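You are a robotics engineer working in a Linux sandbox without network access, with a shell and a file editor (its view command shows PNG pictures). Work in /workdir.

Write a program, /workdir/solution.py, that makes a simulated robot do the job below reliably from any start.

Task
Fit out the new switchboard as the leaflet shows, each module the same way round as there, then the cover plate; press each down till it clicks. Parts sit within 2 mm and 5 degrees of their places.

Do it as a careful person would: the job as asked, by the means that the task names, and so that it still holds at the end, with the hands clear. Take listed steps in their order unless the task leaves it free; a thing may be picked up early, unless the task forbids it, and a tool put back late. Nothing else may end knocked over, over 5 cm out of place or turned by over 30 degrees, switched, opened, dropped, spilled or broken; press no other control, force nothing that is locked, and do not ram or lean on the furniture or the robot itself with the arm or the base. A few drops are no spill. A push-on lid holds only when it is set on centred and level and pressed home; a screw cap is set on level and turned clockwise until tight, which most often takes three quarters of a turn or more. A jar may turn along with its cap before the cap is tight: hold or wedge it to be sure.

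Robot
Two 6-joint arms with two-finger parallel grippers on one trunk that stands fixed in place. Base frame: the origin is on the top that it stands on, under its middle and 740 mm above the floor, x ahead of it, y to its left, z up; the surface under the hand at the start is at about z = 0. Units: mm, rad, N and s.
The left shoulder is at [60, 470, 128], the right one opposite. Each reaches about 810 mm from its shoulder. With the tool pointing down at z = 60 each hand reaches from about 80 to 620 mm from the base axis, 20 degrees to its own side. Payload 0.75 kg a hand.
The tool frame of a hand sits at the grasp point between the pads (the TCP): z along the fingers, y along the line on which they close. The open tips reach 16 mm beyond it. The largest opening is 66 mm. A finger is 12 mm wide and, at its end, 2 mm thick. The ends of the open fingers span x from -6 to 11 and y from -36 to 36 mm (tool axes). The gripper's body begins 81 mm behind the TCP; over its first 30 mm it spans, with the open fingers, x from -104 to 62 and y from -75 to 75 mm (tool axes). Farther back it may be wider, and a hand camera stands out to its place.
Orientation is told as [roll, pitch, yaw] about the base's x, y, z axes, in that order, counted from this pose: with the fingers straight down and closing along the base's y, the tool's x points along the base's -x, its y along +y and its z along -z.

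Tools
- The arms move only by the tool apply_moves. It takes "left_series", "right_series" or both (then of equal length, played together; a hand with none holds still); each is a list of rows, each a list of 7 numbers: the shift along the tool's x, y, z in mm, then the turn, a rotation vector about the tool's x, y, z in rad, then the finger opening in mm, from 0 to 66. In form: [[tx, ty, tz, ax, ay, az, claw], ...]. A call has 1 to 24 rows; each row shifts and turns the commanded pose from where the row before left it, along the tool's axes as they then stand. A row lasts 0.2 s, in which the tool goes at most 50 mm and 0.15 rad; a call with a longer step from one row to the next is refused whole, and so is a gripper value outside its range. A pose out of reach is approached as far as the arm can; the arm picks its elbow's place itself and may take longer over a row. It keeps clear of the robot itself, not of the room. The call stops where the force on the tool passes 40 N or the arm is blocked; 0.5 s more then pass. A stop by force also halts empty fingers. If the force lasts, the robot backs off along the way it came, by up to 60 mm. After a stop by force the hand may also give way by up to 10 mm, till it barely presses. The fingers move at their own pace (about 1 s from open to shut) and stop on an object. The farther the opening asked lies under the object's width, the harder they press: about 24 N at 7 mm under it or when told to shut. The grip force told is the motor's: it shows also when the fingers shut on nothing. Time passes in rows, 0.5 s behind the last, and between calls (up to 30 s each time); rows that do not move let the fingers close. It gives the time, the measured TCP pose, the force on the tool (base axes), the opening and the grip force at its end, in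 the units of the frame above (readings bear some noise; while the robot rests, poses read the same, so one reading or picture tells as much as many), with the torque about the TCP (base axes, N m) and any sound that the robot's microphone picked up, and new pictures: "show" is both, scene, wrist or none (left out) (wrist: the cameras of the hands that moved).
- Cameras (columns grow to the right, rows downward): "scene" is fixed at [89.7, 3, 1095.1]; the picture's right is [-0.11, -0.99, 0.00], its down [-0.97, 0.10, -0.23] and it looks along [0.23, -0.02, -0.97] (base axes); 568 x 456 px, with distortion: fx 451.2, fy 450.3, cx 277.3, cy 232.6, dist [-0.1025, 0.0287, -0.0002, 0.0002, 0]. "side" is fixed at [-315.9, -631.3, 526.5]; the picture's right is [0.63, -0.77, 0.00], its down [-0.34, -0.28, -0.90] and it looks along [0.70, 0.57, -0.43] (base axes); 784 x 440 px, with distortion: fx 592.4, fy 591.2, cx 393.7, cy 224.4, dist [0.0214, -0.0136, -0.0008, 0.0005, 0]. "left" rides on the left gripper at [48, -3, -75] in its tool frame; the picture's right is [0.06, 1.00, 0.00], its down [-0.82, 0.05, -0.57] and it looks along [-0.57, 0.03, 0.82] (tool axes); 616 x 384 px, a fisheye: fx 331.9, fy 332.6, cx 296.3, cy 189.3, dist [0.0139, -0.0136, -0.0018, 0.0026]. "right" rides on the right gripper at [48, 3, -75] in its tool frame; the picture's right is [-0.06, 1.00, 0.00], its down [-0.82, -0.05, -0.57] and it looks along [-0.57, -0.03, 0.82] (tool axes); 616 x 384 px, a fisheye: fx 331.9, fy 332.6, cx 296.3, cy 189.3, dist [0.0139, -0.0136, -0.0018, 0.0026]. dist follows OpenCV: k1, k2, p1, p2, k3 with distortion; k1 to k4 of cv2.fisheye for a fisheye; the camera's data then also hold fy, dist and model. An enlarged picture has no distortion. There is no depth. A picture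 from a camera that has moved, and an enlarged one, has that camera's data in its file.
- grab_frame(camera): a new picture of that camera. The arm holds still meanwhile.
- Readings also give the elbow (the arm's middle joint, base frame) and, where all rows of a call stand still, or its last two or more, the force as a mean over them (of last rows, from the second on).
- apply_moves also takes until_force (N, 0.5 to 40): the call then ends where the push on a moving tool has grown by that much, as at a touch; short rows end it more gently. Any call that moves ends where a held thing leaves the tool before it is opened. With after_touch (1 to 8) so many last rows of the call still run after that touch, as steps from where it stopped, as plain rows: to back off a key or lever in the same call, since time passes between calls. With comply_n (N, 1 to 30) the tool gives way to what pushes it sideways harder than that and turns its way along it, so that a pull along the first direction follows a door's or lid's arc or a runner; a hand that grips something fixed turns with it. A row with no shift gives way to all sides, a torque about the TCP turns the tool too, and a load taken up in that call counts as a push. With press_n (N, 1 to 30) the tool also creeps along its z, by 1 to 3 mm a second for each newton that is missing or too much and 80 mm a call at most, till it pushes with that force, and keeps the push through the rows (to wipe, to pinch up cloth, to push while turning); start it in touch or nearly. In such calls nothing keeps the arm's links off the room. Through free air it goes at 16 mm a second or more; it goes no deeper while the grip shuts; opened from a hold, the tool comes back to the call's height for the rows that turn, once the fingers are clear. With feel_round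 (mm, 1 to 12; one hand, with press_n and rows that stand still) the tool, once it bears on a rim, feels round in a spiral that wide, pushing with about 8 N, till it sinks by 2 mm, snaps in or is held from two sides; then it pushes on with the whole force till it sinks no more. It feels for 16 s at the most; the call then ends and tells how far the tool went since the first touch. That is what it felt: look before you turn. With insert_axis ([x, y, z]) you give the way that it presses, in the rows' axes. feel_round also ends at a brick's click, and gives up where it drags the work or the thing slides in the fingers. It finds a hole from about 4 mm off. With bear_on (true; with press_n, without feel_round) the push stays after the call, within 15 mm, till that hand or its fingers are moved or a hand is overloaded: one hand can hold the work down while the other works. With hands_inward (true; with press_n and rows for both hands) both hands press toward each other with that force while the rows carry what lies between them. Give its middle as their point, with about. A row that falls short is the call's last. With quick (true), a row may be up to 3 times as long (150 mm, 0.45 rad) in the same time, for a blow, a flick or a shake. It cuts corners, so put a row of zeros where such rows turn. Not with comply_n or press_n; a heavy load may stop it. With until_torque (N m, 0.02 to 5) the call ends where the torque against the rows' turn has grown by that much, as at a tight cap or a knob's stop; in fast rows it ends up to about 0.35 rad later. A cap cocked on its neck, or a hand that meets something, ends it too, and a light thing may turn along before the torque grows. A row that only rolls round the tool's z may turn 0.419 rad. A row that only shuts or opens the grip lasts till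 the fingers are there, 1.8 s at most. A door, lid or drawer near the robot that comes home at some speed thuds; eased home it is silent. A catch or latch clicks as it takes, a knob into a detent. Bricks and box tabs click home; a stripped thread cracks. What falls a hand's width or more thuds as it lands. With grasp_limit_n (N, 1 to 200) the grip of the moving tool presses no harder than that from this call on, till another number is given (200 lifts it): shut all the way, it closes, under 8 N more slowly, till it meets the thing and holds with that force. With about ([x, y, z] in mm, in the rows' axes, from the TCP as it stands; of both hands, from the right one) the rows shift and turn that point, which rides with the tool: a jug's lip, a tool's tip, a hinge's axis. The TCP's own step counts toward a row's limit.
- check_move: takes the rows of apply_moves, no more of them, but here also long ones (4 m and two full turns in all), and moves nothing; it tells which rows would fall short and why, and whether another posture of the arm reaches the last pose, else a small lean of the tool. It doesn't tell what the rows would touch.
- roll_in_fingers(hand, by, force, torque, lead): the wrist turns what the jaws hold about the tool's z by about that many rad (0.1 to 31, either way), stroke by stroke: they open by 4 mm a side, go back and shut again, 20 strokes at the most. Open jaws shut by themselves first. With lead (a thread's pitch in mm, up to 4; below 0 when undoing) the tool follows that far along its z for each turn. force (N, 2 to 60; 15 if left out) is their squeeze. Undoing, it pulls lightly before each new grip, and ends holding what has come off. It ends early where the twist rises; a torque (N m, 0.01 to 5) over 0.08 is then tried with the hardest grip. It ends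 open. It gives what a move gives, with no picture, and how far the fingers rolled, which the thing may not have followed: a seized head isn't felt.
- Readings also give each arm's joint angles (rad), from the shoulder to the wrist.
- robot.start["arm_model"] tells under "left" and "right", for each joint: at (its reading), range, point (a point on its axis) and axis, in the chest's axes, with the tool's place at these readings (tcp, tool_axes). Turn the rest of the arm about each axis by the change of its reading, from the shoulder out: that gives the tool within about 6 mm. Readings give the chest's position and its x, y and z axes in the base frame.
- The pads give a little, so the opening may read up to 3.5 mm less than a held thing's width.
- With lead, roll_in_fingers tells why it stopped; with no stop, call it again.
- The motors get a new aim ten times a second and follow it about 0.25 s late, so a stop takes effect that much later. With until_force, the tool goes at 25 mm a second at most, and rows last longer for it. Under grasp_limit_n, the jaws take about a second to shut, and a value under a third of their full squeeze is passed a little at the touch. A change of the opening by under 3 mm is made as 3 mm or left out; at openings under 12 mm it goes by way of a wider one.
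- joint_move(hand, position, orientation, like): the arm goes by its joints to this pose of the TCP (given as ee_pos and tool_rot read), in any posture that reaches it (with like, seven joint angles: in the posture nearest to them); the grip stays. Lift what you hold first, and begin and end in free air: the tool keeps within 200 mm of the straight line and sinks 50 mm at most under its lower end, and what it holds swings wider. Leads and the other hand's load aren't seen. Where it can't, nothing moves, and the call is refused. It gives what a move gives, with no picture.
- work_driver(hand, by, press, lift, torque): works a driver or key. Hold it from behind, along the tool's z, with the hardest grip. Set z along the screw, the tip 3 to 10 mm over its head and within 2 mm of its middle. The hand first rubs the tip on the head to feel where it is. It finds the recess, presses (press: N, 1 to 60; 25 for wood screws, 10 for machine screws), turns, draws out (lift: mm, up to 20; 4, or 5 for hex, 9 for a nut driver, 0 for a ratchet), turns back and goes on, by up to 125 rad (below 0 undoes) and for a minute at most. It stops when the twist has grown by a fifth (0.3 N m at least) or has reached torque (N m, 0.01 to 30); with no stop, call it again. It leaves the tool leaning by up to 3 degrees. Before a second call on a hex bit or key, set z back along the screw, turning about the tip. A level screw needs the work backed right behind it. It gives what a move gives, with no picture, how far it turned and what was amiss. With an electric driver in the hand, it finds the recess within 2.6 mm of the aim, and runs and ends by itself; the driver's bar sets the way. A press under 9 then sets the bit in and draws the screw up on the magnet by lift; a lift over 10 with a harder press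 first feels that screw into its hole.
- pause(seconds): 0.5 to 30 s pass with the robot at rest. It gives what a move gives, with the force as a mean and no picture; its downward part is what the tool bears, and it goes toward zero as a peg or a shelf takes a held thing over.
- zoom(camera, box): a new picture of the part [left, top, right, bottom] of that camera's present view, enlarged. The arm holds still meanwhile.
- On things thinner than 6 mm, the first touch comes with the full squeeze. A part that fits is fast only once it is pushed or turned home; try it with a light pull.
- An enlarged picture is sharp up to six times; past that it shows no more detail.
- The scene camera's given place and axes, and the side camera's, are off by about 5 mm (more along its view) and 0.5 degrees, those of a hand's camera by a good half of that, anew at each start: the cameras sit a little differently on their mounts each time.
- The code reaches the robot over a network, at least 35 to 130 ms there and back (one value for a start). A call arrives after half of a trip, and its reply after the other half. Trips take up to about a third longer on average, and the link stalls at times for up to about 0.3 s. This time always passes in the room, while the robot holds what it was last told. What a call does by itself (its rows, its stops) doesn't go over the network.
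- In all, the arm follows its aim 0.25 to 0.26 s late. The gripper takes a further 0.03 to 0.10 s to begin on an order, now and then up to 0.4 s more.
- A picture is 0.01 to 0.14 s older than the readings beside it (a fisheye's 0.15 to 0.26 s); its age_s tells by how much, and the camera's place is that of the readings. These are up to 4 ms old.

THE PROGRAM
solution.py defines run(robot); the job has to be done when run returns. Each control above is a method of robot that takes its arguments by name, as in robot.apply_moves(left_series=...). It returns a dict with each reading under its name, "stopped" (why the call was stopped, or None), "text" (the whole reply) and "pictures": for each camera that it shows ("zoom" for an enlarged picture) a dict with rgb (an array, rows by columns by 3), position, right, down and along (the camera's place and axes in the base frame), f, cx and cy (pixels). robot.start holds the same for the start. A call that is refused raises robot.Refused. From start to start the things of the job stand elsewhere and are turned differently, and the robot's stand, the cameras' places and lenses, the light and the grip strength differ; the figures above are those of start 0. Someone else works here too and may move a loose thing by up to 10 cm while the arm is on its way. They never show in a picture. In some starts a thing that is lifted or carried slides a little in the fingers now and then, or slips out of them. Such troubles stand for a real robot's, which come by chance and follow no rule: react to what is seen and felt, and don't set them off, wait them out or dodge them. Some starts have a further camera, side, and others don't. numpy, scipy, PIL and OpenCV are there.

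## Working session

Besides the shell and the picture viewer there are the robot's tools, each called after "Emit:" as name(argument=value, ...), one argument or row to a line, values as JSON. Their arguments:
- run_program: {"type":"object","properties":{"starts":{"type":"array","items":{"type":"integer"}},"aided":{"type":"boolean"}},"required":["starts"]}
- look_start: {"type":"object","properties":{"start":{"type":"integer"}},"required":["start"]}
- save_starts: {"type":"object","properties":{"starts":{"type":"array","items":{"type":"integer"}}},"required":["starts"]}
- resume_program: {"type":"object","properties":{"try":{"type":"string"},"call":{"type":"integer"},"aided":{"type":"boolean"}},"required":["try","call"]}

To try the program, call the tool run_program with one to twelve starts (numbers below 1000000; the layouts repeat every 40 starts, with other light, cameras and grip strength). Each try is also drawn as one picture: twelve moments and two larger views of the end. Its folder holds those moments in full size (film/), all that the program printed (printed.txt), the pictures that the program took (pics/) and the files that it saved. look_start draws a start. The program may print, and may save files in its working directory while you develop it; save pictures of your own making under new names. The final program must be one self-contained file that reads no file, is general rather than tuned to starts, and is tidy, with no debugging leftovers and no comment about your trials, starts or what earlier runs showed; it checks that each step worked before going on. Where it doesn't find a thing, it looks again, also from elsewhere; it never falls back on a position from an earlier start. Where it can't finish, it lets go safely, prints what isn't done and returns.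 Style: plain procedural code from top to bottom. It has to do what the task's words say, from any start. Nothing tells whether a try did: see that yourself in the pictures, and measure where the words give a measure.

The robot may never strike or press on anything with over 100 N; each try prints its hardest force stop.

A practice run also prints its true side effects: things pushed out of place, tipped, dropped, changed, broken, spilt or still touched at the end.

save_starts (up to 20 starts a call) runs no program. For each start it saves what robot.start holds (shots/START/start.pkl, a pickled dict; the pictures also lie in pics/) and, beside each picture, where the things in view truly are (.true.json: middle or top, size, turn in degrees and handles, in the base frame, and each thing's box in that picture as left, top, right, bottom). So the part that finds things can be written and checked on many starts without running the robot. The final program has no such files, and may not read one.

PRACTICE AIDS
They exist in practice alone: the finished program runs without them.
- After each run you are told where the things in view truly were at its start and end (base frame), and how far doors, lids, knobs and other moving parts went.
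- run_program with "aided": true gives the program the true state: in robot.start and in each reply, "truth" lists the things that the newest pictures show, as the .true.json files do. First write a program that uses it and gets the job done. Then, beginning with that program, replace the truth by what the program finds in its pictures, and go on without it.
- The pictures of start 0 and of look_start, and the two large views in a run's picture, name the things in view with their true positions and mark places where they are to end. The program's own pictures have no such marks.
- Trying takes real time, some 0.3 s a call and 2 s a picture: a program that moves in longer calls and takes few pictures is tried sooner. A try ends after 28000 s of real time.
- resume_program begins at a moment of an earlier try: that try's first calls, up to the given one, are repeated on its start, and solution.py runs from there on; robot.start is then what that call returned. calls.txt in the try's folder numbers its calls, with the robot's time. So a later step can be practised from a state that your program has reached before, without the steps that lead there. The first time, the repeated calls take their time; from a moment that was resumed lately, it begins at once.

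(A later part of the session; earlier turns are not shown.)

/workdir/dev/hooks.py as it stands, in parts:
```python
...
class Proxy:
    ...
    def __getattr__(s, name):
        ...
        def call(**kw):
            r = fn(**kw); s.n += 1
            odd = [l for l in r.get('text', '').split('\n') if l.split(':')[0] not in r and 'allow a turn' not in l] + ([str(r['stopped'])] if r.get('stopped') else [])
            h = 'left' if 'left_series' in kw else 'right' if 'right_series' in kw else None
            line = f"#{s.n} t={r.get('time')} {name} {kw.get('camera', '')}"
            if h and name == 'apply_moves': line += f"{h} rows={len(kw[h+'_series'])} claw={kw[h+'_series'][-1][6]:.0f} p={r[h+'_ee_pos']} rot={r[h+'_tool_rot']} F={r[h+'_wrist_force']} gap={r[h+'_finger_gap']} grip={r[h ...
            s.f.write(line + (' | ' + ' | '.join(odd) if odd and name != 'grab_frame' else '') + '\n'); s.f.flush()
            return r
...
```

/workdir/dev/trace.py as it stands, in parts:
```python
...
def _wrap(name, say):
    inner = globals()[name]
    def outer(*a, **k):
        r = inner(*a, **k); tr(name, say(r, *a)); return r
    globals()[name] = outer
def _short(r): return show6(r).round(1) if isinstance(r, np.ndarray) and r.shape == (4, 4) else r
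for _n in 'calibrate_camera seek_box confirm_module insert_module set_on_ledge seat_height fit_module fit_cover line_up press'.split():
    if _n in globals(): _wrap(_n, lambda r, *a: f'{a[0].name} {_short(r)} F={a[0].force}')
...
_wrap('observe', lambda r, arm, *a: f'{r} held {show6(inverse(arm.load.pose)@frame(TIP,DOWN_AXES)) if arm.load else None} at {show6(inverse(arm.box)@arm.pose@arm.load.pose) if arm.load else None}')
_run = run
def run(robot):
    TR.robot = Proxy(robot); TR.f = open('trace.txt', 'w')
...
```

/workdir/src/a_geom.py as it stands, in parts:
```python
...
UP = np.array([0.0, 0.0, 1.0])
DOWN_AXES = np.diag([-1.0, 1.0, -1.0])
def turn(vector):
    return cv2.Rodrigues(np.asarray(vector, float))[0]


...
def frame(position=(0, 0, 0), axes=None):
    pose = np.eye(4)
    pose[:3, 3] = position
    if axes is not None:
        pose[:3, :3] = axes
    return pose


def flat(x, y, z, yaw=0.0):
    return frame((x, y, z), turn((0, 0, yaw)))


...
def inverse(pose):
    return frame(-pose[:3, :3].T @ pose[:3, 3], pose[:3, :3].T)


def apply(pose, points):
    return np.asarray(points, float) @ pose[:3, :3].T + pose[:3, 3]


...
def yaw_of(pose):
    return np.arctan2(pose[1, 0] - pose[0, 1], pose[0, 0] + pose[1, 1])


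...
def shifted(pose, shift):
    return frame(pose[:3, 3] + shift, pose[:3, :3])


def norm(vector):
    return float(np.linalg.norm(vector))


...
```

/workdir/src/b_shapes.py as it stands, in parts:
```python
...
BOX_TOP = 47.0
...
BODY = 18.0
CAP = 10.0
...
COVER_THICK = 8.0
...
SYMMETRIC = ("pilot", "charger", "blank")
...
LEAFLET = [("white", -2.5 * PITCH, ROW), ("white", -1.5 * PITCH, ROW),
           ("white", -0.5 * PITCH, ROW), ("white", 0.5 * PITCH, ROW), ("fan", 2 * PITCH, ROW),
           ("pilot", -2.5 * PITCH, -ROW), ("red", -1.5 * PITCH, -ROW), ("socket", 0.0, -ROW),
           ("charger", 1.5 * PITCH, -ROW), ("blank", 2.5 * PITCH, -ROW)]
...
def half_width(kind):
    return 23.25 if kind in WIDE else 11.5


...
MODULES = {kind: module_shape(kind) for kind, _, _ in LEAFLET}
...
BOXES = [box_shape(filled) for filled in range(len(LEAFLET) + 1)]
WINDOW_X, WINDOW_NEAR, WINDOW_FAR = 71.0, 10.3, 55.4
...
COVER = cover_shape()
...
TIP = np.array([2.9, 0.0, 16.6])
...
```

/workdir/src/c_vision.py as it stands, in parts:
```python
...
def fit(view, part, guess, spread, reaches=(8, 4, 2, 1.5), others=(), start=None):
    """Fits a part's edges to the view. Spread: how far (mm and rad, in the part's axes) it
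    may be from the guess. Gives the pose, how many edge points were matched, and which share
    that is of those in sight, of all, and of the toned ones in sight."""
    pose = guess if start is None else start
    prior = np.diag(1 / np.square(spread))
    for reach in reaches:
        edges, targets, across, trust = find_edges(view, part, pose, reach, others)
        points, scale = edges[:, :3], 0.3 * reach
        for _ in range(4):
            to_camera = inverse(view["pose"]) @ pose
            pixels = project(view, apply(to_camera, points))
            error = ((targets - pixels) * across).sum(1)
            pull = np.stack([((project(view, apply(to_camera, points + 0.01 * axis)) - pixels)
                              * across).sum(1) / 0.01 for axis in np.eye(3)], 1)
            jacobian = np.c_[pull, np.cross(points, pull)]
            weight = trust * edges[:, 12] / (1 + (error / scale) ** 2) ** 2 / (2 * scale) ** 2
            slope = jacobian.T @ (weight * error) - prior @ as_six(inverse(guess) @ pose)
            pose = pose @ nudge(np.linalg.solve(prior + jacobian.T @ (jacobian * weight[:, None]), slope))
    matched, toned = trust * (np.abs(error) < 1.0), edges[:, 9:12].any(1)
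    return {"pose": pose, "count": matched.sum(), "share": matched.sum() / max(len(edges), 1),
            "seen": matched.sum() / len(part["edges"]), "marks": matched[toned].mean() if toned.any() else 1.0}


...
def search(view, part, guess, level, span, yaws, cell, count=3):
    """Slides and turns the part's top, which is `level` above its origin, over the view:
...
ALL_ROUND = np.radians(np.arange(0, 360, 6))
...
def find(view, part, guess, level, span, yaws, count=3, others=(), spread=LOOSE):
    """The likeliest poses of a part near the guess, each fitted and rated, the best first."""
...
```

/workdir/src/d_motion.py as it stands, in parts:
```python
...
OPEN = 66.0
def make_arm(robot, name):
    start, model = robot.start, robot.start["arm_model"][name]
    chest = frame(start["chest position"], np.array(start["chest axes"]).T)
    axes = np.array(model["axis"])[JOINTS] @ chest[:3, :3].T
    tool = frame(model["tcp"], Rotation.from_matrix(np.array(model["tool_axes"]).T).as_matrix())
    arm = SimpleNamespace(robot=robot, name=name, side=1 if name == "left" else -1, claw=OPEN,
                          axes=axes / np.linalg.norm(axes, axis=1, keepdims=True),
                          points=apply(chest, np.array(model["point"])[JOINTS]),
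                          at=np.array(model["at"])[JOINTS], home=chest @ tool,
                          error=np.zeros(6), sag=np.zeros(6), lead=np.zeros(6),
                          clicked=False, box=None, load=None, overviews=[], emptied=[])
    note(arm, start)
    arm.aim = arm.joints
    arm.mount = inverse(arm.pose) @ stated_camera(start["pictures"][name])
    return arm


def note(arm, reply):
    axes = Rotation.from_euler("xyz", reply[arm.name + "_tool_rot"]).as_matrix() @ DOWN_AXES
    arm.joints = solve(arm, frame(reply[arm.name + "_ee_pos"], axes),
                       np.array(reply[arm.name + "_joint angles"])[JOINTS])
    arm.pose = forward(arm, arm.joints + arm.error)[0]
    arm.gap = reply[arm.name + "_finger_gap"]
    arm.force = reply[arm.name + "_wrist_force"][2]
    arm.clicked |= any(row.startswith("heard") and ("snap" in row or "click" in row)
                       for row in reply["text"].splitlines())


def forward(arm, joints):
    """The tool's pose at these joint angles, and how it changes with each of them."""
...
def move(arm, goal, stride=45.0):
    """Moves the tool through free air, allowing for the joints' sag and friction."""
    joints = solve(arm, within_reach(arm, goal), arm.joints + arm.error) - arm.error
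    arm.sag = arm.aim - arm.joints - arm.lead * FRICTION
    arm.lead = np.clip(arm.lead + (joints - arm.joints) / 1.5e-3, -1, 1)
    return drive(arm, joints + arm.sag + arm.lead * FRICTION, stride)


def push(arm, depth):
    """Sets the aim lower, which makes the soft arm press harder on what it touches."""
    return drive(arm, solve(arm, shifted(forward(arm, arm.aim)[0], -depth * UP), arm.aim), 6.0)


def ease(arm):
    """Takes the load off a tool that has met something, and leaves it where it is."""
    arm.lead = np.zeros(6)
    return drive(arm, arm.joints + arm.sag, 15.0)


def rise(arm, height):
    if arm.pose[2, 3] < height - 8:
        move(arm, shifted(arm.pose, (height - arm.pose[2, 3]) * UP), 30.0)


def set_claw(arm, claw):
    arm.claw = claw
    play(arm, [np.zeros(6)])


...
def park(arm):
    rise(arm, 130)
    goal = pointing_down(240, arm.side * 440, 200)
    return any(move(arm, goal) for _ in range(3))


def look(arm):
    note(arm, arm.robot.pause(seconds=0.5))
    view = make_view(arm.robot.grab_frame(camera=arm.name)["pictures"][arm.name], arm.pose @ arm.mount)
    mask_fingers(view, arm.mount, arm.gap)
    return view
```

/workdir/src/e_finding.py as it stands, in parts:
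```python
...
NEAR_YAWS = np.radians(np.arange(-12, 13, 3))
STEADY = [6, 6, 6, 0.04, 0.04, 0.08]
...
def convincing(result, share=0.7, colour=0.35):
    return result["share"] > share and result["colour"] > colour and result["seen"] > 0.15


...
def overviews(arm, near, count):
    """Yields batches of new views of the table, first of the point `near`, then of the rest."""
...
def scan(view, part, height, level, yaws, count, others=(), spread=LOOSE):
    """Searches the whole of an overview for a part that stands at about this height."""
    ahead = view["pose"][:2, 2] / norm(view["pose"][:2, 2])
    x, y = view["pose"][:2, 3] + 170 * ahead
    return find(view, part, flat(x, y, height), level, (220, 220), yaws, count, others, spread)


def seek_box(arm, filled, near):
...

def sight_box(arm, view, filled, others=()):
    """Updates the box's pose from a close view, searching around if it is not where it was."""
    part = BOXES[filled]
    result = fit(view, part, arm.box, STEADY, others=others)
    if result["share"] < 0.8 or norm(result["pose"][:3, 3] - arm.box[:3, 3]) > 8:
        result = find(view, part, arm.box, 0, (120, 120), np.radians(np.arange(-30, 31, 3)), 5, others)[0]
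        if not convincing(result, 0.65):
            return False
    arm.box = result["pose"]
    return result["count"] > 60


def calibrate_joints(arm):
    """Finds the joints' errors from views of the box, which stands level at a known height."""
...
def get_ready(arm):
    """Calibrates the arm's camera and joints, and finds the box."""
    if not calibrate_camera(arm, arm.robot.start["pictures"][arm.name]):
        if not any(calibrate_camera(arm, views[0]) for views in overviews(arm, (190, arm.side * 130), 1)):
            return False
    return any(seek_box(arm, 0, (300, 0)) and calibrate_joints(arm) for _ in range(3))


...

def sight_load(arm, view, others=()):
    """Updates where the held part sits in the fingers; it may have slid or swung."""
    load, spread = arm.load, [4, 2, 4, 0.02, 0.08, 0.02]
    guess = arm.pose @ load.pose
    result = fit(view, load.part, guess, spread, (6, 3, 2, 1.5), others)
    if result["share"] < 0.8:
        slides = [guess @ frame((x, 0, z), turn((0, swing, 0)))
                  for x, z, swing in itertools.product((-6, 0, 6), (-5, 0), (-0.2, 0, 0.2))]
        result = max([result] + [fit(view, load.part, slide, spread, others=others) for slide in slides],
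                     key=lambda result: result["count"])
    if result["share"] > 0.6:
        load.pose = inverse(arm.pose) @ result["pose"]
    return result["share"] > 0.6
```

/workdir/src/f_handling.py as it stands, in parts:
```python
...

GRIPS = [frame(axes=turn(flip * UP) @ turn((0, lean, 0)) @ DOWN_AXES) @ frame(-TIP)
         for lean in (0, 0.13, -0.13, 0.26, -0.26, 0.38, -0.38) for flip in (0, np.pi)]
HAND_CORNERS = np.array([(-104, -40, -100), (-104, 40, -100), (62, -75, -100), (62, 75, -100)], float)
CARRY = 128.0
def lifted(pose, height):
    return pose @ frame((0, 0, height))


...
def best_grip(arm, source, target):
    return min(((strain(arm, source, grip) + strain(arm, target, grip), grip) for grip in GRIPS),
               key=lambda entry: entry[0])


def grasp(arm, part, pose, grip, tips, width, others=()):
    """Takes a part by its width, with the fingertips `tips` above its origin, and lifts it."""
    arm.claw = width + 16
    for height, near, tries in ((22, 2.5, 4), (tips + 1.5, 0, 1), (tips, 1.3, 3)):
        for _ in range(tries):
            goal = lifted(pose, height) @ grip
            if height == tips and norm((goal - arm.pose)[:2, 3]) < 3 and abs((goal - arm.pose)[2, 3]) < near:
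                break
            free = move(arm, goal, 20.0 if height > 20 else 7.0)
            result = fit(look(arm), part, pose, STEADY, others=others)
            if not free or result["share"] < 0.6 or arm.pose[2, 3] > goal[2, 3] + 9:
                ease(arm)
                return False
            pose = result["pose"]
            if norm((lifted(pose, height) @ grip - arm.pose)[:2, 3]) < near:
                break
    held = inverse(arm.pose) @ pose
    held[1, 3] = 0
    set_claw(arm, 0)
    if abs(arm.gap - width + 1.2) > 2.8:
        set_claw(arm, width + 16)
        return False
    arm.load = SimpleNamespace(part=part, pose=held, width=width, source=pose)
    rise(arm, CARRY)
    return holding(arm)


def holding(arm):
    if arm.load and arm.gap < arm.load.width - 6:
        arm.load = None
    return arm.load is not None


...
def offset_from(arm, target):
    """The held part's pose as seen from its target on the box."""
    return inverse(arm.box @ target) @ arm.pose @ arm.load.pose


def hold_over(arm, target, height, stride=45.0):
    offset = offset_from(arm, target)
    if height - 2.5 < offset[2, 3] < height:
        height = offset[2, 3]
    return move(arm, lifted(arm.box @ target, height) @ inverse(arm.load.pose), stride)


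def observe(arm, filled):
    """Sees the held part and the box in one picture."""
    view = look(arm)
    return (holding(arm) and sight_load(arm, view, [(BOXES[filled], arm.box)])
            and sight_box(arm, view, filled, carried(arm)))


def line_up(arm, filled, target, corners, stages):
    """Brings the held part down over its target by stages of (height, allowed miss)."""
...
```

```bash
cd /workdir && cat > dev/ed.py <<'EOF'
def sub(path,a,b):
    path='/workdir/'+path
    s=open(path).read(); assert s.count(a)==1,(path,a,s.count(a)); open(path,'w').write(s.replace(a,b))
def redef(path,name,text):
    "replace a top-level function (or append if absent)"
    import re
    path='/workdir/'+path; s=open(path).read()
    m=re.search(r'^def '+name+r'\(.*?(?=^\S|\Z)',s,re.S|re.M)
    assert m,name
    open(path,'w').write(s[:m.start()]+(text.strip('\n')+'\n\n\n' if text.strip() else '')+s[m.end():])
EOF
python3 - <<'EOF'
exec(open('/workdir/dev/ed.py').read())
sub('src/c_vision.py','''    return {"pose": pose, "count": matched.sum(), "share": matched.sum() / max(len(edges), 1),
            "seen": matched.sum() / len(part["edges"]), "marks": matched[toned].mean() if toned.any() else 1.0}
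''','''    wanted = max(toned.sum(), 0.5 * part["edges"][:, 9:12].any(1).sum())
    return {"pose": pose, "count": matched.sum(), "share": matched.sum() / max(len(edges), 1),
            "seen": matched.sum() / len(part["edges"]), "marks": matched[toned].sum() / wanted if wanted else 1.0}
''')
redef('src/e_finding.py','sight_box','''
def sight_box(arm, view, filled, others=()):
    """Updates the box's pose from a close view, searching around if it is not where it was."""
    part = BOXES[filled]
    result = fit(view, part, arm.box, STEADY, others=others)
    if result["share"] < 0.75 or norm(result["pose"][:3, 3] - arm.box[:3, 3]) > 8:
        found = find(view, part, arm.box, 0, (120, 120), np.radians(np.arange(-30, 31, 3)), 5, others)
        result = max([result] + found, key=lambda each: each["count"] * each["share"])
    if result["share"] < 0.65 or result["count"] < 120:
        return False
    arm.box = result["pose"]
    return True
''')
redef('src/e_finding.py','sight_load','''
def sight_load(arm, view, others=()):
    """Updates where the held part sits in the fingers; it may have slid or swung."""
    load = arm.load
    results = []
    for slides in ([(0, 0, 0), (0, -2.2, 0), (0, 2.2, 0)],
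                   itertools.product((-8, -4, 0, 4, 8), (-6, -3, 0), (-0.3, -0.15, 0, 0.15, 0.3))):
        results += [fit(view, load.part, arm.pose @ load.pose @ frame((x, 0, z), turn((0, swing, 0))),
                        [4, 2, 4, 0.02, 0.08, 0.02], (6, 3, 2, 1.5), others) for x, z, swing in slides]
        best = max(results, key=lambda result: result["count"] * result["share"])
        if best["share"] > 0.8:
            break
    if best["share"] > 0.6:
        load.pose = inverse(arm.pose) @ best["pose"]
    return best["share"] > 0.6
''')
sub('src/e_finding.py','''    arm.pose = forward(arm, arm.joints + arm.error)[0]
    return True
''','''    arm.pose, arm.origin = forward(arm, arm.joints + arm.error)[0], arm.box
    return True
''')
sub('src/d_motion.py','clicked=False, box=None, load=None,','clicked=False, box=None, origin=None, load=None, other=None,')
sub('src/f_handling.py','''GRIPS = [frame(axes=turn(flip * UP) @ turn((0, lean, 0)) @ DOWN_AXES) @ frame(-TIP)
''','''GRIPS = [frame(8.5 * abs(np.sin(lean)) * UP, turn(flip * UP) @ turn((0, lean, 0)) @ DOWN_AXES) @ frame(-TIP)
''')
sub('src/f_handling.py','''            if not free or result["share"] < 0.6 or arm.pose''','''            if not free or result["share"] < 0.6 or result["marks"] < 0.35 or arm.pose''')
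EOF
cat > src/g_job.py <<'EOF'
# ---------------------------------------------------------------- the job

LEDGES = [flat(x, y, BODY) for x in (-95, 95) for y in (-45, 0, 45)]
TILTED = [10, 10, 12, 0.12, 0.12, 0.15]
WINDOW_CORNERS = np.array([(x, y, 0) for x in (-WINDOW_X, WINDOW_X) for y in (-WINDOW_FAR, WINDOW_FAR)])


def slot_of(step):
    return flat(*LEAFLET[step][1:], 0)


def body_corners(kind):
    w = half_width(kind) - 1.7
    return np.array([(x, y, -BODY) for x in (-w, w) for y in (-19, 19)])


def in_slot(arm, pose, filled):
    x, y, z = (inverse(arm.box) @ pose)[:3, 3]
    return any(np.hypot(x - sx, y - sy) < 12 and z < 12 for _, sx, sy in LEAFLET[:filled])


def change_hands(arm):
    """Parks the arm and gives the other one, told where the box now stands."""
    park(arm)
    box = arm.other.origin @ inverse(arm.origin) @ arm.box
    arm.other.box = flat(*box[:2, 3], BOX_TOP, yaw_of(box))
    return arm.other


def module_yaws(kind, heading):
    """A module that looks the same either way round is taken to face as the others do."""
    return heading + np.radians(np.arange(-90, 90, 10) if kind in SYMMETRIC else np.arange(0, 360, 10))


def likely_modules(arm, step, heading, near):
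    """Yields places where the step's module may stand, from the overviews at hand and new ones."""
    kind = LEAFLET[step][0]
    for views in itertools.chain([arm.overviews], overviews(arm, near, 2)):
        if views is not arm.overviews:
            arm.overviews, arm.emptied = views, []
        found = [result for view in views
                 for result in scan(view, MODULES[kind], BODY + 3, CAP, module_yaws(kind, heading), 7,
                                    [(BOXES[step], arm.box)], [5, 5, 4, 0.04, 0.04, 0.15])]
        tried = list(arm.emptied)
        for result in sorted(found, key=lambda result: -result["share"] - result["colour"] - result["marks"]):
            place = result["pose"][:2, 3]
            if (convincing(result, 0.65, -1) and result["share"] + result["colour"] > 1.0
                    and all(norm(place - other) > 20 for other in tried) and len(tried) < len(arm.emptied) + 3):
                tried.append(place)
                yield flat(*place, result["pose"][2, 3], yaw_of(result["pose"]))


def plan(arm, source, slot):
    """The grip, and the ledge of the box where the other arm is to take over, if it has to."""
    cost, grip = best_grip(arm, source, arm.box @ slot)
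    options, box = [(cost, grip, None)], arm.other.origin @ inverse(arm.origin) @ arm.box
    for ledge in LEDGES:
        cost, grip = best_grip(arm, source, arm.box @ ledge)
        options.append((cost + best_grip(arm.other, box @ ledge, box @ slot)[0] + 5, grip, ledge))
    return min(options, key=lambda option: option[0])[1:]


def confirm_module(arm, step, guess):
    """Looks at a module from close above, from other sides if glare or shade leave a doubt.
    Gives its pose if it is of the step's kind."""
    kind, grip = LEAFLET[step][0], plan(arm, guess, slot_of(step))[0]
    arm.claw = 60
    rise(arm, CARRY)
    above = lifted(guess, max(55, CARRY - 25 - guess[2, 3]))
    for back, swing in ((10, 0), (30, 1.2), (30, -1.2)):
        move(arm, above @ flat(0, 0, 0, swing) @ grip @ frame((back, 0, 0)))
        found = find(look(arm), MODULES[kind], guess @ flat(0, 0, 0, -yaw_of(guess)), CAP, (70, 70),
                     module_yaws(kind, yaw_of(guess)), 5, [(BOXES[step], arm.box)], STEADY)
        found = [result for result in found if convincing(result, 0.6, -1) and not in_slot(arm, result["pose"], step)]
        poses = [result["pose"] for result in found if convincing(result, 0.75, 0.4) and result["marks"] > 0.6]
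        if poses or not found:
            break
    return min(poses, key=lambda pose: norm(pose[:3, 3] - guess[:3, 3]), default=None)


def locate_module(arm, step, hints, heading):
    """Gives the arm that has found the step's module, and the module's pose or None."""
    for _ in range(2):
        near = hints[0][:2, 3] if hints else (330, arm.side * 290)
        for guess in itertools.chain(hints, likely_modules(arm, step, heading, near)):
            pose = confirm_module(arm, step, guess)
            if pose is not None:
                return arm, pose
        arm, hints = change_hands(arm), []
    return arm, None


def bring(arm, filled, target, corners, stages):
    """Lines the held part up over its target, looking for the box anew if it has gone."""
    for _ in range(3):
        if line_up(arm, filled, target, corners, stages):
            return True
        rise(arm, CARRY)
        if not holding(arm) or not seek_box(arm, filled, arm.box[:2, 3]):
            break
    return False


def insert_module(arm, step):
    """Lowers the held module into its slot, presses it and lets go."""
    slot, stages = slot_of(step), [(52, 12), (33, 1.6), (22, 0.8)]
    if not bring(arm, step, slot, body_corners(LEAFLET[step][0]), stages):
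        return False
    for _ in range(6):
        hold_over(arm, slot, 10, 5.0)
        if not holding(arm):
            return False
        if offset_from(arm, slot)[2, 3] < 14.5:
            press(arm, offset_from(arm, slot)[2, 3] + 3, 22)
            release(arm, 10)
            return True
        ease(arm)
        if not line_up(arm, step, slot, body_corners(LEAFLET[step][0]), stages[-1:]):
            break
    return False


def set_on_ledge(arm, step, ledge):
    if not bring(arm, step, ledge, body_corners(LEAFLET[step][0]), [(34, 12), (15, 2.5), (5, 2)]):
        return False
    hold_over(arm, ledge, -3, 4.0)
    release(arm, 16)
    return True


def seat_height(arm, step):
    """How far the step's module stands above its seat, or None if it is not seen in its slot."""
    rise(arm, 105)
    view = look(arm)
    if not sight_box(arm, view, step + 1):
        return None
    slot = arm.box @ slot_of(step)
    result = max((fit(view, MODULES[LEAFLET[step][0]], lifted(slot, z), [1, 1, 4, 0.05, 0.05, 0.03],
                      (5, 3, 2, 1.5), [(BOXES[step], arm.box)]) for z in (0, 3, 6, 10)),
                 key=lambda result: result["share"])
    return (inverse(slot) @ result["pose"])[2, 3] if result["share"] > 0.5 else None


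def press_top(arm, filled, spot, others=()):
    """Presses on a spot, given as a pose on the box, with the shut fingers."""
    grip = best_grip(arm, arm.box @ spot, arm.box @ spot)[1]
    rise(arm, 115)
    arm.claw = 0
    for height in (40, 18, 6):
        move(arm, lifted(arm.box @ spot, height) @ grip, height)
        if height > 6 and not sight_box(arm, look(arm), filled, others):
            return False
    return press(arm, 10, 33)


def seat_module(arm, step):
    """Checks that the module in the step's slot has clicked home, and presses it if it has not."""
    top = MODULES[LEAFLET[step][0]]["blocks"][:, 1, 2].max()
    for _ in range(3):
        height = seat_height(arm, step)
        if height is None or (arm.clicked and height < 2):
            break
        press_top(arm, step + 1, lifted(slot_of(step), top + height))
    return height is not None and arm.clicked and height < 2


def fit_module(arm, step, headings):
    """Fetches the step's module and fits it. Gives the arm at work, and whether it is done."""
    kind, hints = LEAFLET[step][0], []
    for _ in range(8):
        heading = np.angle(np.exp(1j * np.array(list(headings.values()))).sum())
        arm, pose = locate_module(arm, step, hints, heading)
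        if pose is None:
            break
        headings.setdefault(step, yaw_of(pose))
        grip, ledge = plan(arm, pose, slot_of(step))
        hints, arm.clicked = [flat(*pose[:3, 3], yaw_of(pose))], False
        if not grasp(arm, MODULES[kind], pose, grip, 2.8, 44, [(BOXES[step], arm.box)]):
            continue
        arm.emptied.append(pose[:2, 3])
        if ledge is not None:
            if set_on_ledge(arm, step, ledge):
                arm = change_hands(arm)
                hints = [arm.box @ ledge]
        elif insert_module(arm, step):
            return arm, seat_module(arm, step)
        if holding(arm):
            put_back(arm)
    return arm, False


def locate_cover(arm):
    """Gives the cover's pose and the grip for it, or None."""
    for views in overviews(arm, (300, arm.side * 340), 1):
        best = scan(views[0], COVER, 15, COVER_THICK, ALL_ROUND[:30], 5, (), TILTED)[0]
        if not convincing(best, 0.5, 0.2):
            continue
        poses = [best["pose"] @ flat(0, 0, 0, angle) for angle in (0, np.pi)]
        _, grip, pose = min(((*best_grip(arm, pose, arm.box), pose) for pose in poses), key=lambda option: option[0])
        move(arm, lifted(pose, 100) @ grip)
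        best = find(look(arm), COVER, pose, COVER_THICK, (40, 40), NEAR_YAWS, 3, (), TILTED)[0]
        if convincing(best, 0.7):
            return best["pose"], grip
    return None


def lay_cover(arm):
    """Lowers the held cover over the modules' caps, as far as the fingers allow, and lets go."""
    filled, seat, stages = len(LEAFLET), np.eye(4), [(55, 12), (28, 2.5), (14, 0.8)]
    sight_load(arm, look(arm))
    for axes in (arm.pose, arm.box @ inverse(arm.load.pose)):
        move(arm, frame((270, arm.side * 210, CARRY), axes[:3, :3]))
    if not holding(arm) or not bring(arm, filled, seat, WINDOW_CORNERS, stages):
        return False
    for _ in range(6):
        hold_over(arm, seat, 5, 4.0)
        if not observe(arm, filled):
            break
        if apply(offset_from(arm, seat), WINDOW_CORNERS)[:, 2].max() < 9.3:
            release(arm, 7)
            return True
        ease(arm)
        if not line_up(arm, filled, seat, WINDOW_CORNERS, stages[-1:]):
            break
    return False


def cover_height(arm):
    """How far the cover's highest corner is above its seat, or None if it is not on the box."""
    rise(arm, 125)
    arm.claw = OPEN
    move(arm, shifted(arm.pose, 15 * UP))
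    view = look(arm)
    result = max((fit(view, COVER, lifted(arm.box, z), STEADY, others=[(BOXES[-1], arm.box)]) for z in (0, 4, 8)),
                 key=lambda result: result["share"])
    return apply(inverse(arm.box) @ result["pose"], WINDOW_CORNERS)[:, 2].max() if result["share"] > 0.6 else None


def fit_cover(arm):
    for _ in range(4):
        found = locate_cover(arm)
        if found is None:
            break
        if grasp(arm, COVER, *found, 3.7, 21) and lay_cover(arm):
            height = cover_height(arm)
            grip = best_grip(arm, arm.box, arm.box)[1]
            arm.claw = 0
            for z in (45, 17):
                move(arm, lifted(arm.box, z) @ grip, z - 5)
            press(arm, 12, 33)
            cover_height(arm)
            return arm.clicked
        if holding(arm):
            put_back(arm)
    return False


def run(robot):
    left, right = make_arm(robot, "left"), make_arm(robot, "right")
    left.other, right.other = right, left
    park(left)
    for arm in (right, left):
        if not get_ready(arm):
            print("not done: the box was not found")
            return
        if arm is right:
            park(arm)
    headings = {}
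    for step in range(len(LEAFLET)):
        arm, done = fit_module(arm if arm is left else change_hands(arm), step, headings)
        if not done:
            print("not done: step", step)
            break
    else:
        print("cover", fit_cover(arm if arm is right else change_hands(arm)))
    park(left)
    park(right)
EOF
python3 - <<'EOF'
exec(open('/workdir/dev/ed.py').read())
redef('src/f_handling.py','release','''
def release(arm, room):
    ease(arm)
    set_claw(arm, arm.load.width + room)
    arm.load = None


def put_back(arm):
    """Sets the held part down where it was taken."""
    rise(arm, CARRY)
    for height, stride in ((CARRY - 20 - arm.load.source[2, 3], 45.0), (20, 15.0), (6, 7.0), (-2, 4.0)):
        move(arm, lifted(arm.load.source, height) @ inverse(arm.load.pose), stride)
    release(arm, 16)
    rise(arm, CARRY)
''')
redef('src/f_handling.py','press','''
def press(arm, depth, most):
    """Goes down by the depth and then presses harder and harder, up to `most` N, till it clicks."""
    free = move(arm, shifted(arm.pose, -depth * UP), 6.0)
    for _ in range(14):
        if arm.clicked or not free or arm.force > most:
            break
        free = push(arm, 3.5)
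    ease(arm)
    return arm.clicked
''')
sub('dev/hooks.py','''            r = fn(**kw); s.n += 1
''','''            t0 = _time.time(); r = fn(**kw); s.n += 1; t1 = _time.time(); own = t0 - getattr(s, 't1') if 't1' in s.__dict__ else 0; s.t1 = t1
''')
sub('dev/hooks.py','''line = f"#{s.n} t={r.get('time')} {name}''','''line = f"#{s.n} t={r.get('time')} w={own:.1f}+{t1-t0:.1f} {name}''')
sub('dev/trace.py',"fit_module fit_cover line_up press'","seat_module press_top put_back cover_height lay_cover fit_cover line_up press'")
sub('dev/trace.py','''_run = run
''','''_wrap('fit_module', lambda r, arm, step, *a: f'STEP {step} {r[0].name} {r[1]}')
_run = run
''')
EOF
./build.sh dev/hooks.py dev/trace.py
```

```text
(no output)
```

Emit:
run_program(
  starts=[0,5,9,13,22,39],
)

```text
start 0: the program ran to its end; ended at 533 s after 546 calls; force stops 0; side effects: none; picture: runs/015_start0/film.png
truly, at the start (base frame, mm): switchboard box middle [333.0, -13.0, 24.0], turned -88.0 degrees; white switch module middle [407.0, 405.0, 20.0], turned -87.0 degrees; white switch module middle [329.0, 239.0, 20.0], turned -87.0 degrees; white switch module middle [412.0, 299.0, 20.0], turned -87.0 degrees; white switch module middle [321.0, 400.0, 20.0], turned -87.0 degrees; fan regulator module middle [332.0, 180.0, 24.0], turned -87.0 degrees; pilot lamp module middle [409.0, 352.0, 19.0], turned -87.0 degrees; red switch module middle [326.0, 294.0, 20.0], turned -87.0 degrees; socket module middle [418.0, 184.0, 18.0], turned -87.0 degrees; charger module middle [415.0, 244.0, 18.0], turned -87.0 degrees; blank module middle [323.0, 347.0, 18.0], turned -87.0 degrees; cover plate middle [293.0, -314.0, 17.0], turned -12.0 degrees; cover tray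 middle [369.0, -347.0, 9.0], turned -112.0 degrees; module tray middle [369.0, 288.0, 6.0], turned -87.0 degrees; folded yellow baby t-shirt middle [270.0, -755.0, 30.0], turned -89.0 degrees; folded yellow baby t-shirt middle [278.0, -752.0, 10.0], turned -91.0 degrees
truly, at the end (base frame, mm): switchboard box middle [332.0, -12.0, 24.0], turned -88.0 degrees; white switch module middle [359.0, 1.0, 45.0], turned -88.0 degrees; white switch module middle [357.0, 48.0, 45.0], turned -88.0 degrees; white switch module middle [358.0, 24.0, 45.0], turned -88.0 degrees; white switch module middle [360.0, -23.0, 45.0], turned -88.0 degrees; fan regulator module middle [361.0, -58.0, 49.0], turned -88.0 degrees; pilot lamp module middle [291.0, 45.0, 44.0], turned -88.0 degrees; red switch module middle [292.0, 22.0, 45.0], turned -88.0 degrees; socket module middle [293.0, -13.0, 43.0], turned -88.0 degrees; charger module middle [295.0, -49.0, 43.0], turned -88.0 degrees; blank module middle [296.0, -72.0, 43.0], turned -88.0 degrees; cover plate middle [326.0, -12.0, 51.0], turned 92.0 degrees; cover tray middle [369.0, -347.0, 9.0], turned -112.0 degrees; module tray middle [369.0, 288.0, 6.0], turned -87.0 degrees; folded yellow baby t-shirt middle [270.0, -755.0, 30.0], turned -89.0 degrees; folded yellow baby t-shirt middle [278.0, -752.0, 10.0], turned -91.0 degrees
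cover True

start 5: the program ran to its end; ended at 624 s after 570 calls; force stops 0; side effects: none; picture: runs/015_start5/film.png
truly, at the start (base frame, mm): switchboard box middle [349.0, -54.0, 24.0], turned 4.0 degrees; white switch module middle [430.0, 386.0, 20.0], turned -95.0 degrees; white switch module middle [331.0, 232.0, 20.0], turned -95.0 degrees; white switch module middle [421.0, 280.0, 20.0], turned -95.0 degrees; white switch module middle [344.0, 393.0, 20.0], turned -95.0 degrees; fan regulator module middle [326.0, 173.0, 24.0], turned -95.0 degrees; pilot lamp module middle [426.0, 333.0, 19.0], turned -95.0 degrees; red switch module middle [335.0, 287.0, 20.0], turned -95.0 degrees; socket module middle [412.0, 166.0, 18.0], turned -95.0 degrees; charger module middle [417.0, 225.0, 18.0], turned -95.0 degrees; blank module middle [340.0, 340.0, 18.0], turned -95.0 degrees; cover plate middle [291.0, -362.0, 19.0], turned 35.0 degrees; module tray middle [378.0, 275.0, 6.0], turned -95.0 degrees; switchboard leaflet middle [621.0, -20.0, 133.0], turned -88.0 degrees; cover tray middle [375.0, -370.0, 9.0], turned -102.0 degrees
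truly, at the end (base frame, mm): switchboard box middle [349.0, -53.0, 24.0], turned 4.0 degrees; white switch module middle [312.0, -28.0, 45.0], turned 4.0 degrees; white switch module middle [335.0, -27.0, 45.0], turned 4.0 degrees; white switch module middle [288.0, -30.0, 45.0], turned 4.0 degrees; white switch module middle [359.0, -25.0, 45.0], turned 4.0 degrees; fan regulator module middle [394.0, -23.0, 49.0], turned 4.0 degrees; pilot lamp module middle [293.0, -96.0, 44.0], turned 4.0 degrees; red switch module middle [317.0, -94.0, 45.0], turned 4.0 degrees; socket module middle [251.0, -19.0, 61.0], turned 4.0 degrees; charger module middle [417.0, 225.0, 18.0], turned -95.0 degrees; blank module middle [340.0, 340.0, 18.0], turned -95.0 degrees; cover plate middle [291.0, -362.0, 19.0], turned 35.0 degrees; cover tray middle [375.0, -370.0, 9.0], turned -102.0 degrees; module tray middle [378.0, 275.0, 6.0], turned -95.0 degrees; folded yellow baby t-shirt middle [270.0, -755.0, 30.0], turned -89.0 degrees; folded yellow baby t-shirt middle [278.0, -752.0, 10.0], turned -91.0 degrees
not done: step 7

start 9: the program ran to its end; ended at 545 s after 468 calls; force stops 0; side effects: none; picture: runs/015_start9/film.png
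truly, at the start (base frame, mm): switchboard box middle [299.0, -27.0, 24.0], turned -77.0 degrees; white switch module middle [426.0, 392.0, 20.0], turned -89.0 degrees; white switch module middle [343.0, 230.0, 20.0], turned -89.0 degrees; white switch module middle [428.0, 286.0, 20.0], turned -89.0 degrees; white switch module middle [340.0, 391.0, 20.0], turned -89.0 degrees; fan regulator module middle [344.0, 170.0, 24.0], turned -89.0 degrees; pilot lamp module middle [427.0, 339.0, 19.0], turned -89.0 degrees; red switch module middle [342.0, 285.0, 20.0], turned -89.0 degrees; socket module middle [430.0, 171.0, 18.0], turned -89.0 degrees; charger module middle [429.0, 231.0, 18.0], turned -89.0 degrees; blank module middle [341.0, 338.0, 18.0], turned -89.0 degrees; cover plate middle [299.0, -396.0, 19.0], turned -80.0 degrees; cover tray middle [302.0, -344.0, 9.0], turned -73.0 degrees; module tray middle [385.0, 277.0, 6.0], turned -89.0 degrees; folded yellow baby t-shirt middle [270.0, -755.0, 30.0], turned -89.0 degrees; folded yellow baby t-shirt middle [278.0, -752.0, 10.0], turned -91.0 degrees
truly, at the end (base frame, mm): switchboard box middle [299.0, -27.0, 24.0], turned -77.0 degrees; white switch module middle [328.0, -32.0, 45.0], turned -77.0 degrees; white switch module middle [312.0, 36.0, 45.0], turned -77.0 degrees; white switch module middle [318.0, 14.0, 45.0], turned -77.0 degrees; white switch module middle [323.0, -9.0, 45.0], turned -77.0 degrees; fan regulator module middle [310.0, 186.0, 26.0], turned -90.0 degrees; pilot lamp module middle [427.0, 339.0, 19.0], turned -89.0 degrees; red switch module middle [342.0, 285.0, 20.0], turned -89.0 degrees; socket module middle [430.0, 171.0, 18.0], turned -89.0 degrees; charger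 module middle [429.0, 231.0, 18.0], turned -89.0 degrees; blank module middle [341.0, 338.0, 18.0], turned -89.0 degrees; cover plate middle [299.0, -396.0, 19.0], turned -80.0 degrees; cover tray middle [302.0, -344.0, 9.0], turned -73.0 degrees; module tray middle [385.0, 277.0, 6.0], turned -89.0 degrees; folded yellow baby t-shirt middle [270.0, -755.0, 30.0], turned -89.0 degrees; folded yellow baby t-shirt middle [278.0, -752.0, 10.0], turned -91.0 degrees
not done: step 4

start 13: the program ran to its end; ended at 930 s after 890 calls; force stops 0; side effects: none; picture: runs/015_start13/film.png
truly, at the start (base frame, mm): switchboard box middle [251.0, -32.0, 24.0], turned -69.0 degrees; white switch module middle [410.0, 410.0, 20.0], turned -86.0 degrees; white switch module middle [337.0, 243.0, 20.0], turned -86.0 degrees; white switch module middle [418.0, 304.0, 20.0], turned -86.0 degrees; white switch module middle [325.0, 404.0, 20.0], turned -86.0 degrees; fan regulator module middle [341.0, 183.0, 24.0], turned -86.0 degrees; pilot lamp module middle [414.0, 357.0, 19.0], turned -86.0 degrees; red switch module middle [333.0, 298.0, 20.0], turned -86.0 degrees; socket module middle [427.0, 190.0, 18.0], turned -86.0 degrees; charger module middle [422.0, 250.0, 18.0], turned -86.0 degrees; blank module middle [329.0, 351.0, 18.0], turned -86.0 degrees; cover plate middle [441.0, -391.0, 21.0], turned 105.0 degrees; cover tray middle [354.0, -344.0, 9.0], turned -72.0 degrees; folded yellow baby t-shirt middle [270.0, -755.0, 30.0], turned -89.0 degrees; folded yellow baby t-shirt middle [278.0, -752.0, 10.0], turned -91.0 degrees; module tray middle [376.0, 292.0, 6.0], turned -86.0 degrees
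truly, at the end (base frame, mm): switchboard box middle [251.0, -33.0, 24.0], turned -69.0 degrees; white switch module middle [264.0, 10.0, 45.0], turned -69.0 degrees; white switch module middle [255.0, 32.0, 45.0], turned -68.0 degrees; white switch module middle [281.0, -34.0, 45.0], turned -69.0 degrees; white switch module middle [272.0, -12.0, 45.0], turned -69.0 degrees; fan regulator module middle [294.0, -67.0, 49.0], turned -69.0 degrees; pilot lamp module middle [194.0, 8.0, 44.0], turned -69.0 degrees; red switch module middle [202.0, -14.0, 45.0], turned -69.0 degrees; socket module middle [215.0, -47.0, 43.0], turned -69.0 degrees; charger module middle [228.0, -80.0, 43.0], turned -69.0 degrees; blank module middle [236.0, -102.0, 43.0], turned -69.0 degrees; cover plate middle [479.0, -337.0, 14.0], turned 112.0 degrees; cover tray middle [355.0, -344.0, 9.0], turned -71.0 degrees; module tray middle [376.0, 292.0, 6.0], turned -86.0 degrees; folded yellow baby t-shirt middle [270.0, -755.0, 30.0], turned -89.0 degrees; folded yellow baby t-shirt middle [278.0, -752.0, 10.0], turned -91.0 degrees
cover False

start 22: the program ran to its end; ended at 561 s after 548 calls; force stops 0; side effects: none; picture: runs/015_start22/film.png
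truly, at the start (base frame, mm): switchboard box middle [307.0, -24.0, 24.0], turned 164.0 degrees; white switch module middle [449.0, 395.0, 20.0], turned -101.0 degrees; white switch module middle [334.0, 254.0, 20.0], turned -101.0 degrees; white switch module middle [429.0, 291.0, 20.0], turned -101.0 degrees; white switch module middle [365.0, 412.0, 20.0], turned -101.0 degrees; fan regulator module middle [323.0, 195.0, 24.0], turned -101.0 degrees; pilot lamp module middle [439.0, 343.0, 19.0], turned -101.0 degrees; red switch module middle [345.0, 308.0, 20.0], turned -101.0 degrees; socket module middle [407.0, 178.0, 18.0], turned -101.0 degrees; charger module middle [419.0, 237.0, 18.0], turned -101.0 degrees; blank module middle [355.0, 360.0, 18.0], turned -101.0 degrees; cover plate middle [309.0, -404.0, 22.0], turned -162.0 degrees; cover tray middle [336.0, -319.0, 9.0], turned -105.0 degrees; module tray middle [385.0, 291.0, 6.0], turned -101.0 degrees; folded yellow baby t-shirt middle [270.0, -755.0, 30.0], turned -89.0 degrees; folded yellow baby t-shirt middle [278.0, -752.0, 10.0], turned -91.0 degrees
truly, at the end (base frame, mm): switchboard box middle [307.0, -23.0, 24.0], turned 164.0 degrees; white switch module middle [333.0, -59.0, 45.0], turned 164.0 degrees; white switch module middle [288.0, -46.0, 45.0], turned 164.0 degrees; white switch module middle [356.0, -66.0, 45.0], turned 164.0 degrees; white switch module middle [311.0, -53.0, 45.0], turned 164.0 degrees; fan regulator module middle [254.0, -36.0, 49.0], turned 164.0 degrees; pilot lamp module middle [374.0, -2.0, 44.0], turned 164.0 degrees; red switch module middle [352.0, 4.0, 45.0], turned 164.0 degrees; socket module middle [318.0, 14.0, 43.0], turned 164.0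 degrees; charger module middle [284.0, 24.0, 43.0], turned 164.0 degrees; blank module middle [261.0, 30.0, 43.0], turned 164.0 degrees; cover plate middle [309.0, -18.0, 51.0], turned -16.0 degrees; cover tray middle [336.0, -319.0, 9.0], turned -105.0 degrees; module tray middle [385.0, 291.0, 6.0], turned -101.0 degrees; folded yellow baby t-shirt middle [270.0, -755.0, 30.0], turned -89.0 degrees; folded yellow baby t-shirt middle [278.0, -752.0, 10.0], turned -91.0 degrees
cover True

start 39: the program ran to its end; ended at 136 s after 133 calls; force stops 0; side effects: none; picture: runs/015_start39/film.png
truly, at the start (base frame, mm): switchboard box middle [187.0, 13.0, 24.0], turned 3.0 degrees; white switch module middle [302.0, 434.0, 20.0], turned -91.0 degrees; white switch module middle [214.0, 274.0, 20.0], turned -91.0 degrees; white switch module middle [301.0, 328.0, 20.0], turned -91.0 degrees; white switch module middle [216.0, 435.0, 20.0], turned -91.0 degrees; fan regulator module middle [213.0, 214.0, 24.0], turned -91.0 degrees; pilot lamp module middle [301.0, 381.0, 19.0], turned -91.0 degrees; red switch module middle [215.0, 329.0, 20.0], turned -91.0 degrees; socket module middle [299.0, 213.0, 18.0], turned -91.0 degrees; charger module middle [300.0, 273.0, 18.0], turned -91.0 degrees; blank module middle [215.0, 382.0, 18.0], turned -91.0 degrees; cover plate middle [77.0, -224.0, 17.0], turned -54.0 degrees; module tray middle [257.0, 320.0, 6.0], turned -91.0 degrees; cover tray middle [178.0, -234.0, 9.0], turned -98.0 degrees; folded yellow baby t-shirt middle [120.0, -705.0, 30.0], turned -89.0 degrees; folded yellow baby t-shirt middle [128.0, -702.0, 10.0], turned -91.0 degrees
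truly, at the end (base frame, mm): switchboard box middle [187.0, 13.0, 24.0], turned 3.0 degrees; white switch module middle [302.0, 434.0, 20.0], turned -91.0 degrees; white switch module middle [214.0, 274.0, 20.0], turned -91.0 degrees; white switch module middle [127.0, 37.0, 45.0], turned 3.0 degrees; white switch module middle [216.0, 435.0, 20.0], turned -91.0 degrees; fan regulator module middle [213.0, 214.0, 24.0], turned -91.0 degrees; pilot lamp module middle [301.0, 381.0, 19.0], turned -91.0 degrees; red switch module middle [215.0, 329.0, 20.0], turned -91.0 degrees; socket module middle [299.0, 213.0, 18.0], turned -91.0 degrees; charger module middle [300.0, 273.0, 18.0], turned -91.0 degrees; blank module middle [215.0, 382.0, 18.0], turned -91.0 degrees; cover plate middle [77.0, -224.0, 17.0], turned -54.0 degrees; module tray middle [257.0, 320.0, 6.0], turned -91.0 degrees; cover tray middle [178.0, -234.0, 9.0], turned -98.0 degrees; folded yellow baby t-shirt middle [120.0, -705.0, 30.0], turned -89.0 degrees; folded yellow baby t-shirt middle [128.0, -702.0, 10.0], turned -91.0 degrees
not done: step 1
```

```bash
cd /workdir; python3 - <<'EOF'
import re,collections
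for s in (0,13):
    own=collections.Counter();sim=collections.Counter();n=collections.Counter()
    for l in open(f'runs/015_start{s}/replies.txt'):
        m=re.match(r'#\d+ t=\S+ w=(\S+)\+(\S+) (\w+)',l)
        own[m[3]]+=float(m[1]);sim[m[3]]+=float(m[2]);n[m[3]]+=1
    print(s,{k:(n[k],round(own[k]),round(sim[k])) for k in n})
EOF
grep -v "  fit" runs/015_start5/trace.txt | awk '/STEP 6/{f=1} f' | cut -c1-170 | head -50
```

```text
0 {'apply_moves': (268, 11, 812), 'pause': (139, 0, 294), 'grab_frame': (139, 0, 271)}
13 {'apply_moves': (416, 30, 1466), 'pause': (237, 0, 541), 'grab_frame': (237, 0, 423)}
#466 fit_module STEP 6 right True
#468    find in 23 socket 0.98/m0.98/c1.00/230 [408.9 163.5  20.5   0.8  -1.1 -97.2] | 0.56/m0.60/c0.50/130 [396.3 165.   20.8  -0.3   1.6  82.8]
#468    find in 26 socket 0.48/m0.14/c0.00/109 [344.  383.5  16.9  -0.2  -2.1 175.1] | 0.47/m0.17/c0.00/116 [430.2 374.8  18.1   1.6  -0.4 172.2]
#471    find in 471 socket 0.86/m1.00/c1.00/165 [408.1 167.8  21.1  -0.   -0.3 -95.6] | 0.37/m0.31/c0.00/71 [397.1 168.9  21.3   0.2   0.3  84.4]
#471 confirm_module left [408.1 167.8  21.1  -0.   -0.3 -95.6] F=-1.2
#482 grasp left socket True gap 42.9 lean 0 held [-0.6  0.   2.2 -0.1  0.1 -0.3]
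#485 observe True held [-0.8 -0.1  1.8 -0.2  0.1 -0.2] at [-93.9  46.4  57.5  -0.4  -0.5  -0.2]
#488 observe True held [-0.8 -0.1  1.7 -0.2  0.1 -0.2] at [-94.7  42.9  33.5  -0.2  -0.3   0.3]
#491 observe True held [-0.8 -0.1  1.7 -0.2  0.1 -0.2] at [-94.6  45.6  21.7   0.2   0.    0.3]
#491 line_up left True F=2.1
#494 set_on_ledge left True F=2.1
#499    find in 499 socket 0.69/m0.40/c1.00/132 [239.8 -15.3  65.7   0.2   0.1   5. ] | 0.35/m0.24/c0.00/60 [298.4 -20.3  65.7   0.9  -0.5   5.5]
#502    find in 502 socket 0.87/m0.51/c1.00/192 [239.8 -15.2  65.2   1.2  -1.2   4.7] | 0.30/m0.24/c0.50/65 [ 240.7  -26.4   65.8   -0.7    1.6 -175.1]
#505    find in 505 socket 0.74/m0.47/c1.00/162 [239.7 -15.5  66.   -0.5  -0.3   4.8] | 0.47/m0.01/c0.47/97 [249.6 -80.   65.3  -0.3   3.1  95.4]
#505 confirm_module right None F=-2.7
#512    find in 509 socket 0.54/m0.04/c1.00/38 [ 217.2   -2.2   20.2    0.2    0.  -175.7] | 0.00/m0.00/c0.00/0 [278.2 -24.8  21.    0.    0.    4.4]
#512    find in 512 socket 0.00/m0.00/c0.00/0 [334.7 -23.7  21.    0.    0.    4.4] | 0.00/m0.00/c0.00/0 [361.3 -20.9  21.    0.    0.    4.4]
#518    find in 515 socket 0.20/m0.00/c0.00/2 [231.7 -35.   21.3  -0.    0.  -75.6] | 0.00/m0.00/c0.00/0 [387.7   2.7  21.    0.    0.  -85.6]
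#518    find in 518 socket 0.38/m0.09/c0.00/26 [ 249.7   16.3   21.6   -0.2   -0.1 -175. ] | 0.00/m0.00/c0.00/0 [ 258.2 -110.5   21.     0.     0.    94.4]
#524    find in 521 socket 0.00/m0.00/c0.00/0 [388.4  16.4  21.    0.    0.  -85.6] | 0.00/m0.00/c0.00/0 [381.4  16.4  21.    0.    0.   94.4]
#524    find in 524 socket 0.58/m0.34/c0.00/124 [ 539.9 -168.5   21.5    1.5   -0.9   95.3] | 0.35/m0.00/c0.00/77 [ 183.2 -358.9   23.1    0.3   -1.8  -55. ]
#530    find in 527 socket 0.48/m0.07/c0.00/108 [ 272.4 -406.7   18.3    1.1   -0.5 -143.8] | 0.36/m0.00/c0.00/71 [ 246.4 -447.3   19.8    0.9   -2.3  -54.9]
#530    find in 530 socket 0.35/m0.00/c0.00/87 [ 383.3 -327.5   19.6   -0.2    0.7   39.6] | 0.33/m0.44/c0.00/53 [ 540.3 -170.3   22.2   -1.3   -0.2  -85.4]
#536    find in 533 socket 0.28/m0.00/c0.00/65 [ 328.9 -263.2   21.2   -0.8    0.4  128.4] | 0.28/m0.00/c0.00/67 [ 246.2 -449.5   21.     0.4   -1.8  -54.7]
#536    find in 536 socket 0.44/m0.00/c0.00/57 [ 397.4 -339.6   21.9    1.1    2.  -144. ] | 0.28/m0.00/c0.00/48 [ 200.7 -403.4   20.7   -0.5    0.3  -49.1]
#537    find in 23 socket 0.98/m0.98/c1.00/230 [408.8 163.5  20.5   0.8  -1.1 -97.2] | 0.56/m0.60/c0.50/130 [396.3 165.   20.8  -0.3   1.6  82.8]
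#537    find in 26 socket 0.47/m0.14/c0.00/108 [344.  383.5  16.9  -0.2  -2.1 175.1] | 0.46/m0.17/c0.00/115 [430.2 374.8  18.1   1.5  -0.4 172.2]
#543    find in 540 socket 0.51/m0.40/c0.69/109 [503.2 163.9  20.1  -2.6  -0.5  -5.1] | 0.40/m0.28/c0.57/86 [502.  155.7  20.4  -1.4   0.4  -7.1]
#543    find in 543 socket 0.43/m0.01/c0.00/39 [141.8 479.4  21.3  -0.1  -0.   88.8] | 0.42/m0.07/c0.00/96 [338.2 350.2  20.2   0.2  -2.3 174.5]
#549    find in 546 socket 0.32/m0.07/c0.24/70 [  37.8    7.6   21.6   -0.6    0.1 -139.8] | 0.19/m0.13/c0.34/44 [  36.4   -2.2   22.1    0.5    1.2 -179.3]
#549    find in 549 socket 0.41/m0.08/c0.00/56 [334.8 352.8  20.5   0.1  -0.9 174. ] | 0.38/m0.11/c0.00/55 [412.7 238.2  20.5  -0.3  -0.6 -95.9]
#555    find in 552 socket 0.54/m0.39/c0.42/103 [ 511.9  159.9   21.2   -1.3   -1.5 -172.8] | 0.38/m0.15/c0.44/74 [500.3 157.3  21.1  -0.9  -2.2  97. ]
#555    find in 555 socket 0.16/m0.09/c0.23/37 [256.4 627.6  21.6  -0.1  -0.5  -1.4] | 0.13/m0.07/c0.26/29 [198.2 628.8  21.2   0.1  -0.4  -1.5]
#561    find in 558 socket 0.00/m0.00/c0.00/0 [394.4 -41.9  21.    0.    0.  -85.6] | 0.00/m0.00/c0.00/0 [388.8 -43.3  21.    0.    0.   94.4]
#561    find in 561 socket 0.31/m0.09/c0.14/69 [335.4 351.4  18.4  -1.    0.2 174.5] | 0.33/m0.10/c0.00/83 [410.3 236.4  20.1  -1.6  -0.2 174.5]
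#567    find in 564 socket 0.42/m0.22/c0.31/79 [505.9 153.3  21.6   0.7   0.   16.9] | 0.37/m0.11/c0.35/86 [506.4 114.8  21.8  -0.2  -0.9  -0.5]
#567    find in 567 socket 0.40/m0.09/c1.00/19 [ 229.2  -26.9   19.7   -0.2    0.1 -177.4] | 0.00/m0.00/c0.00/0 [340.4 -36.5  21.    0.    0.    4.4]
#568 fit_module STEP 7 right False
```

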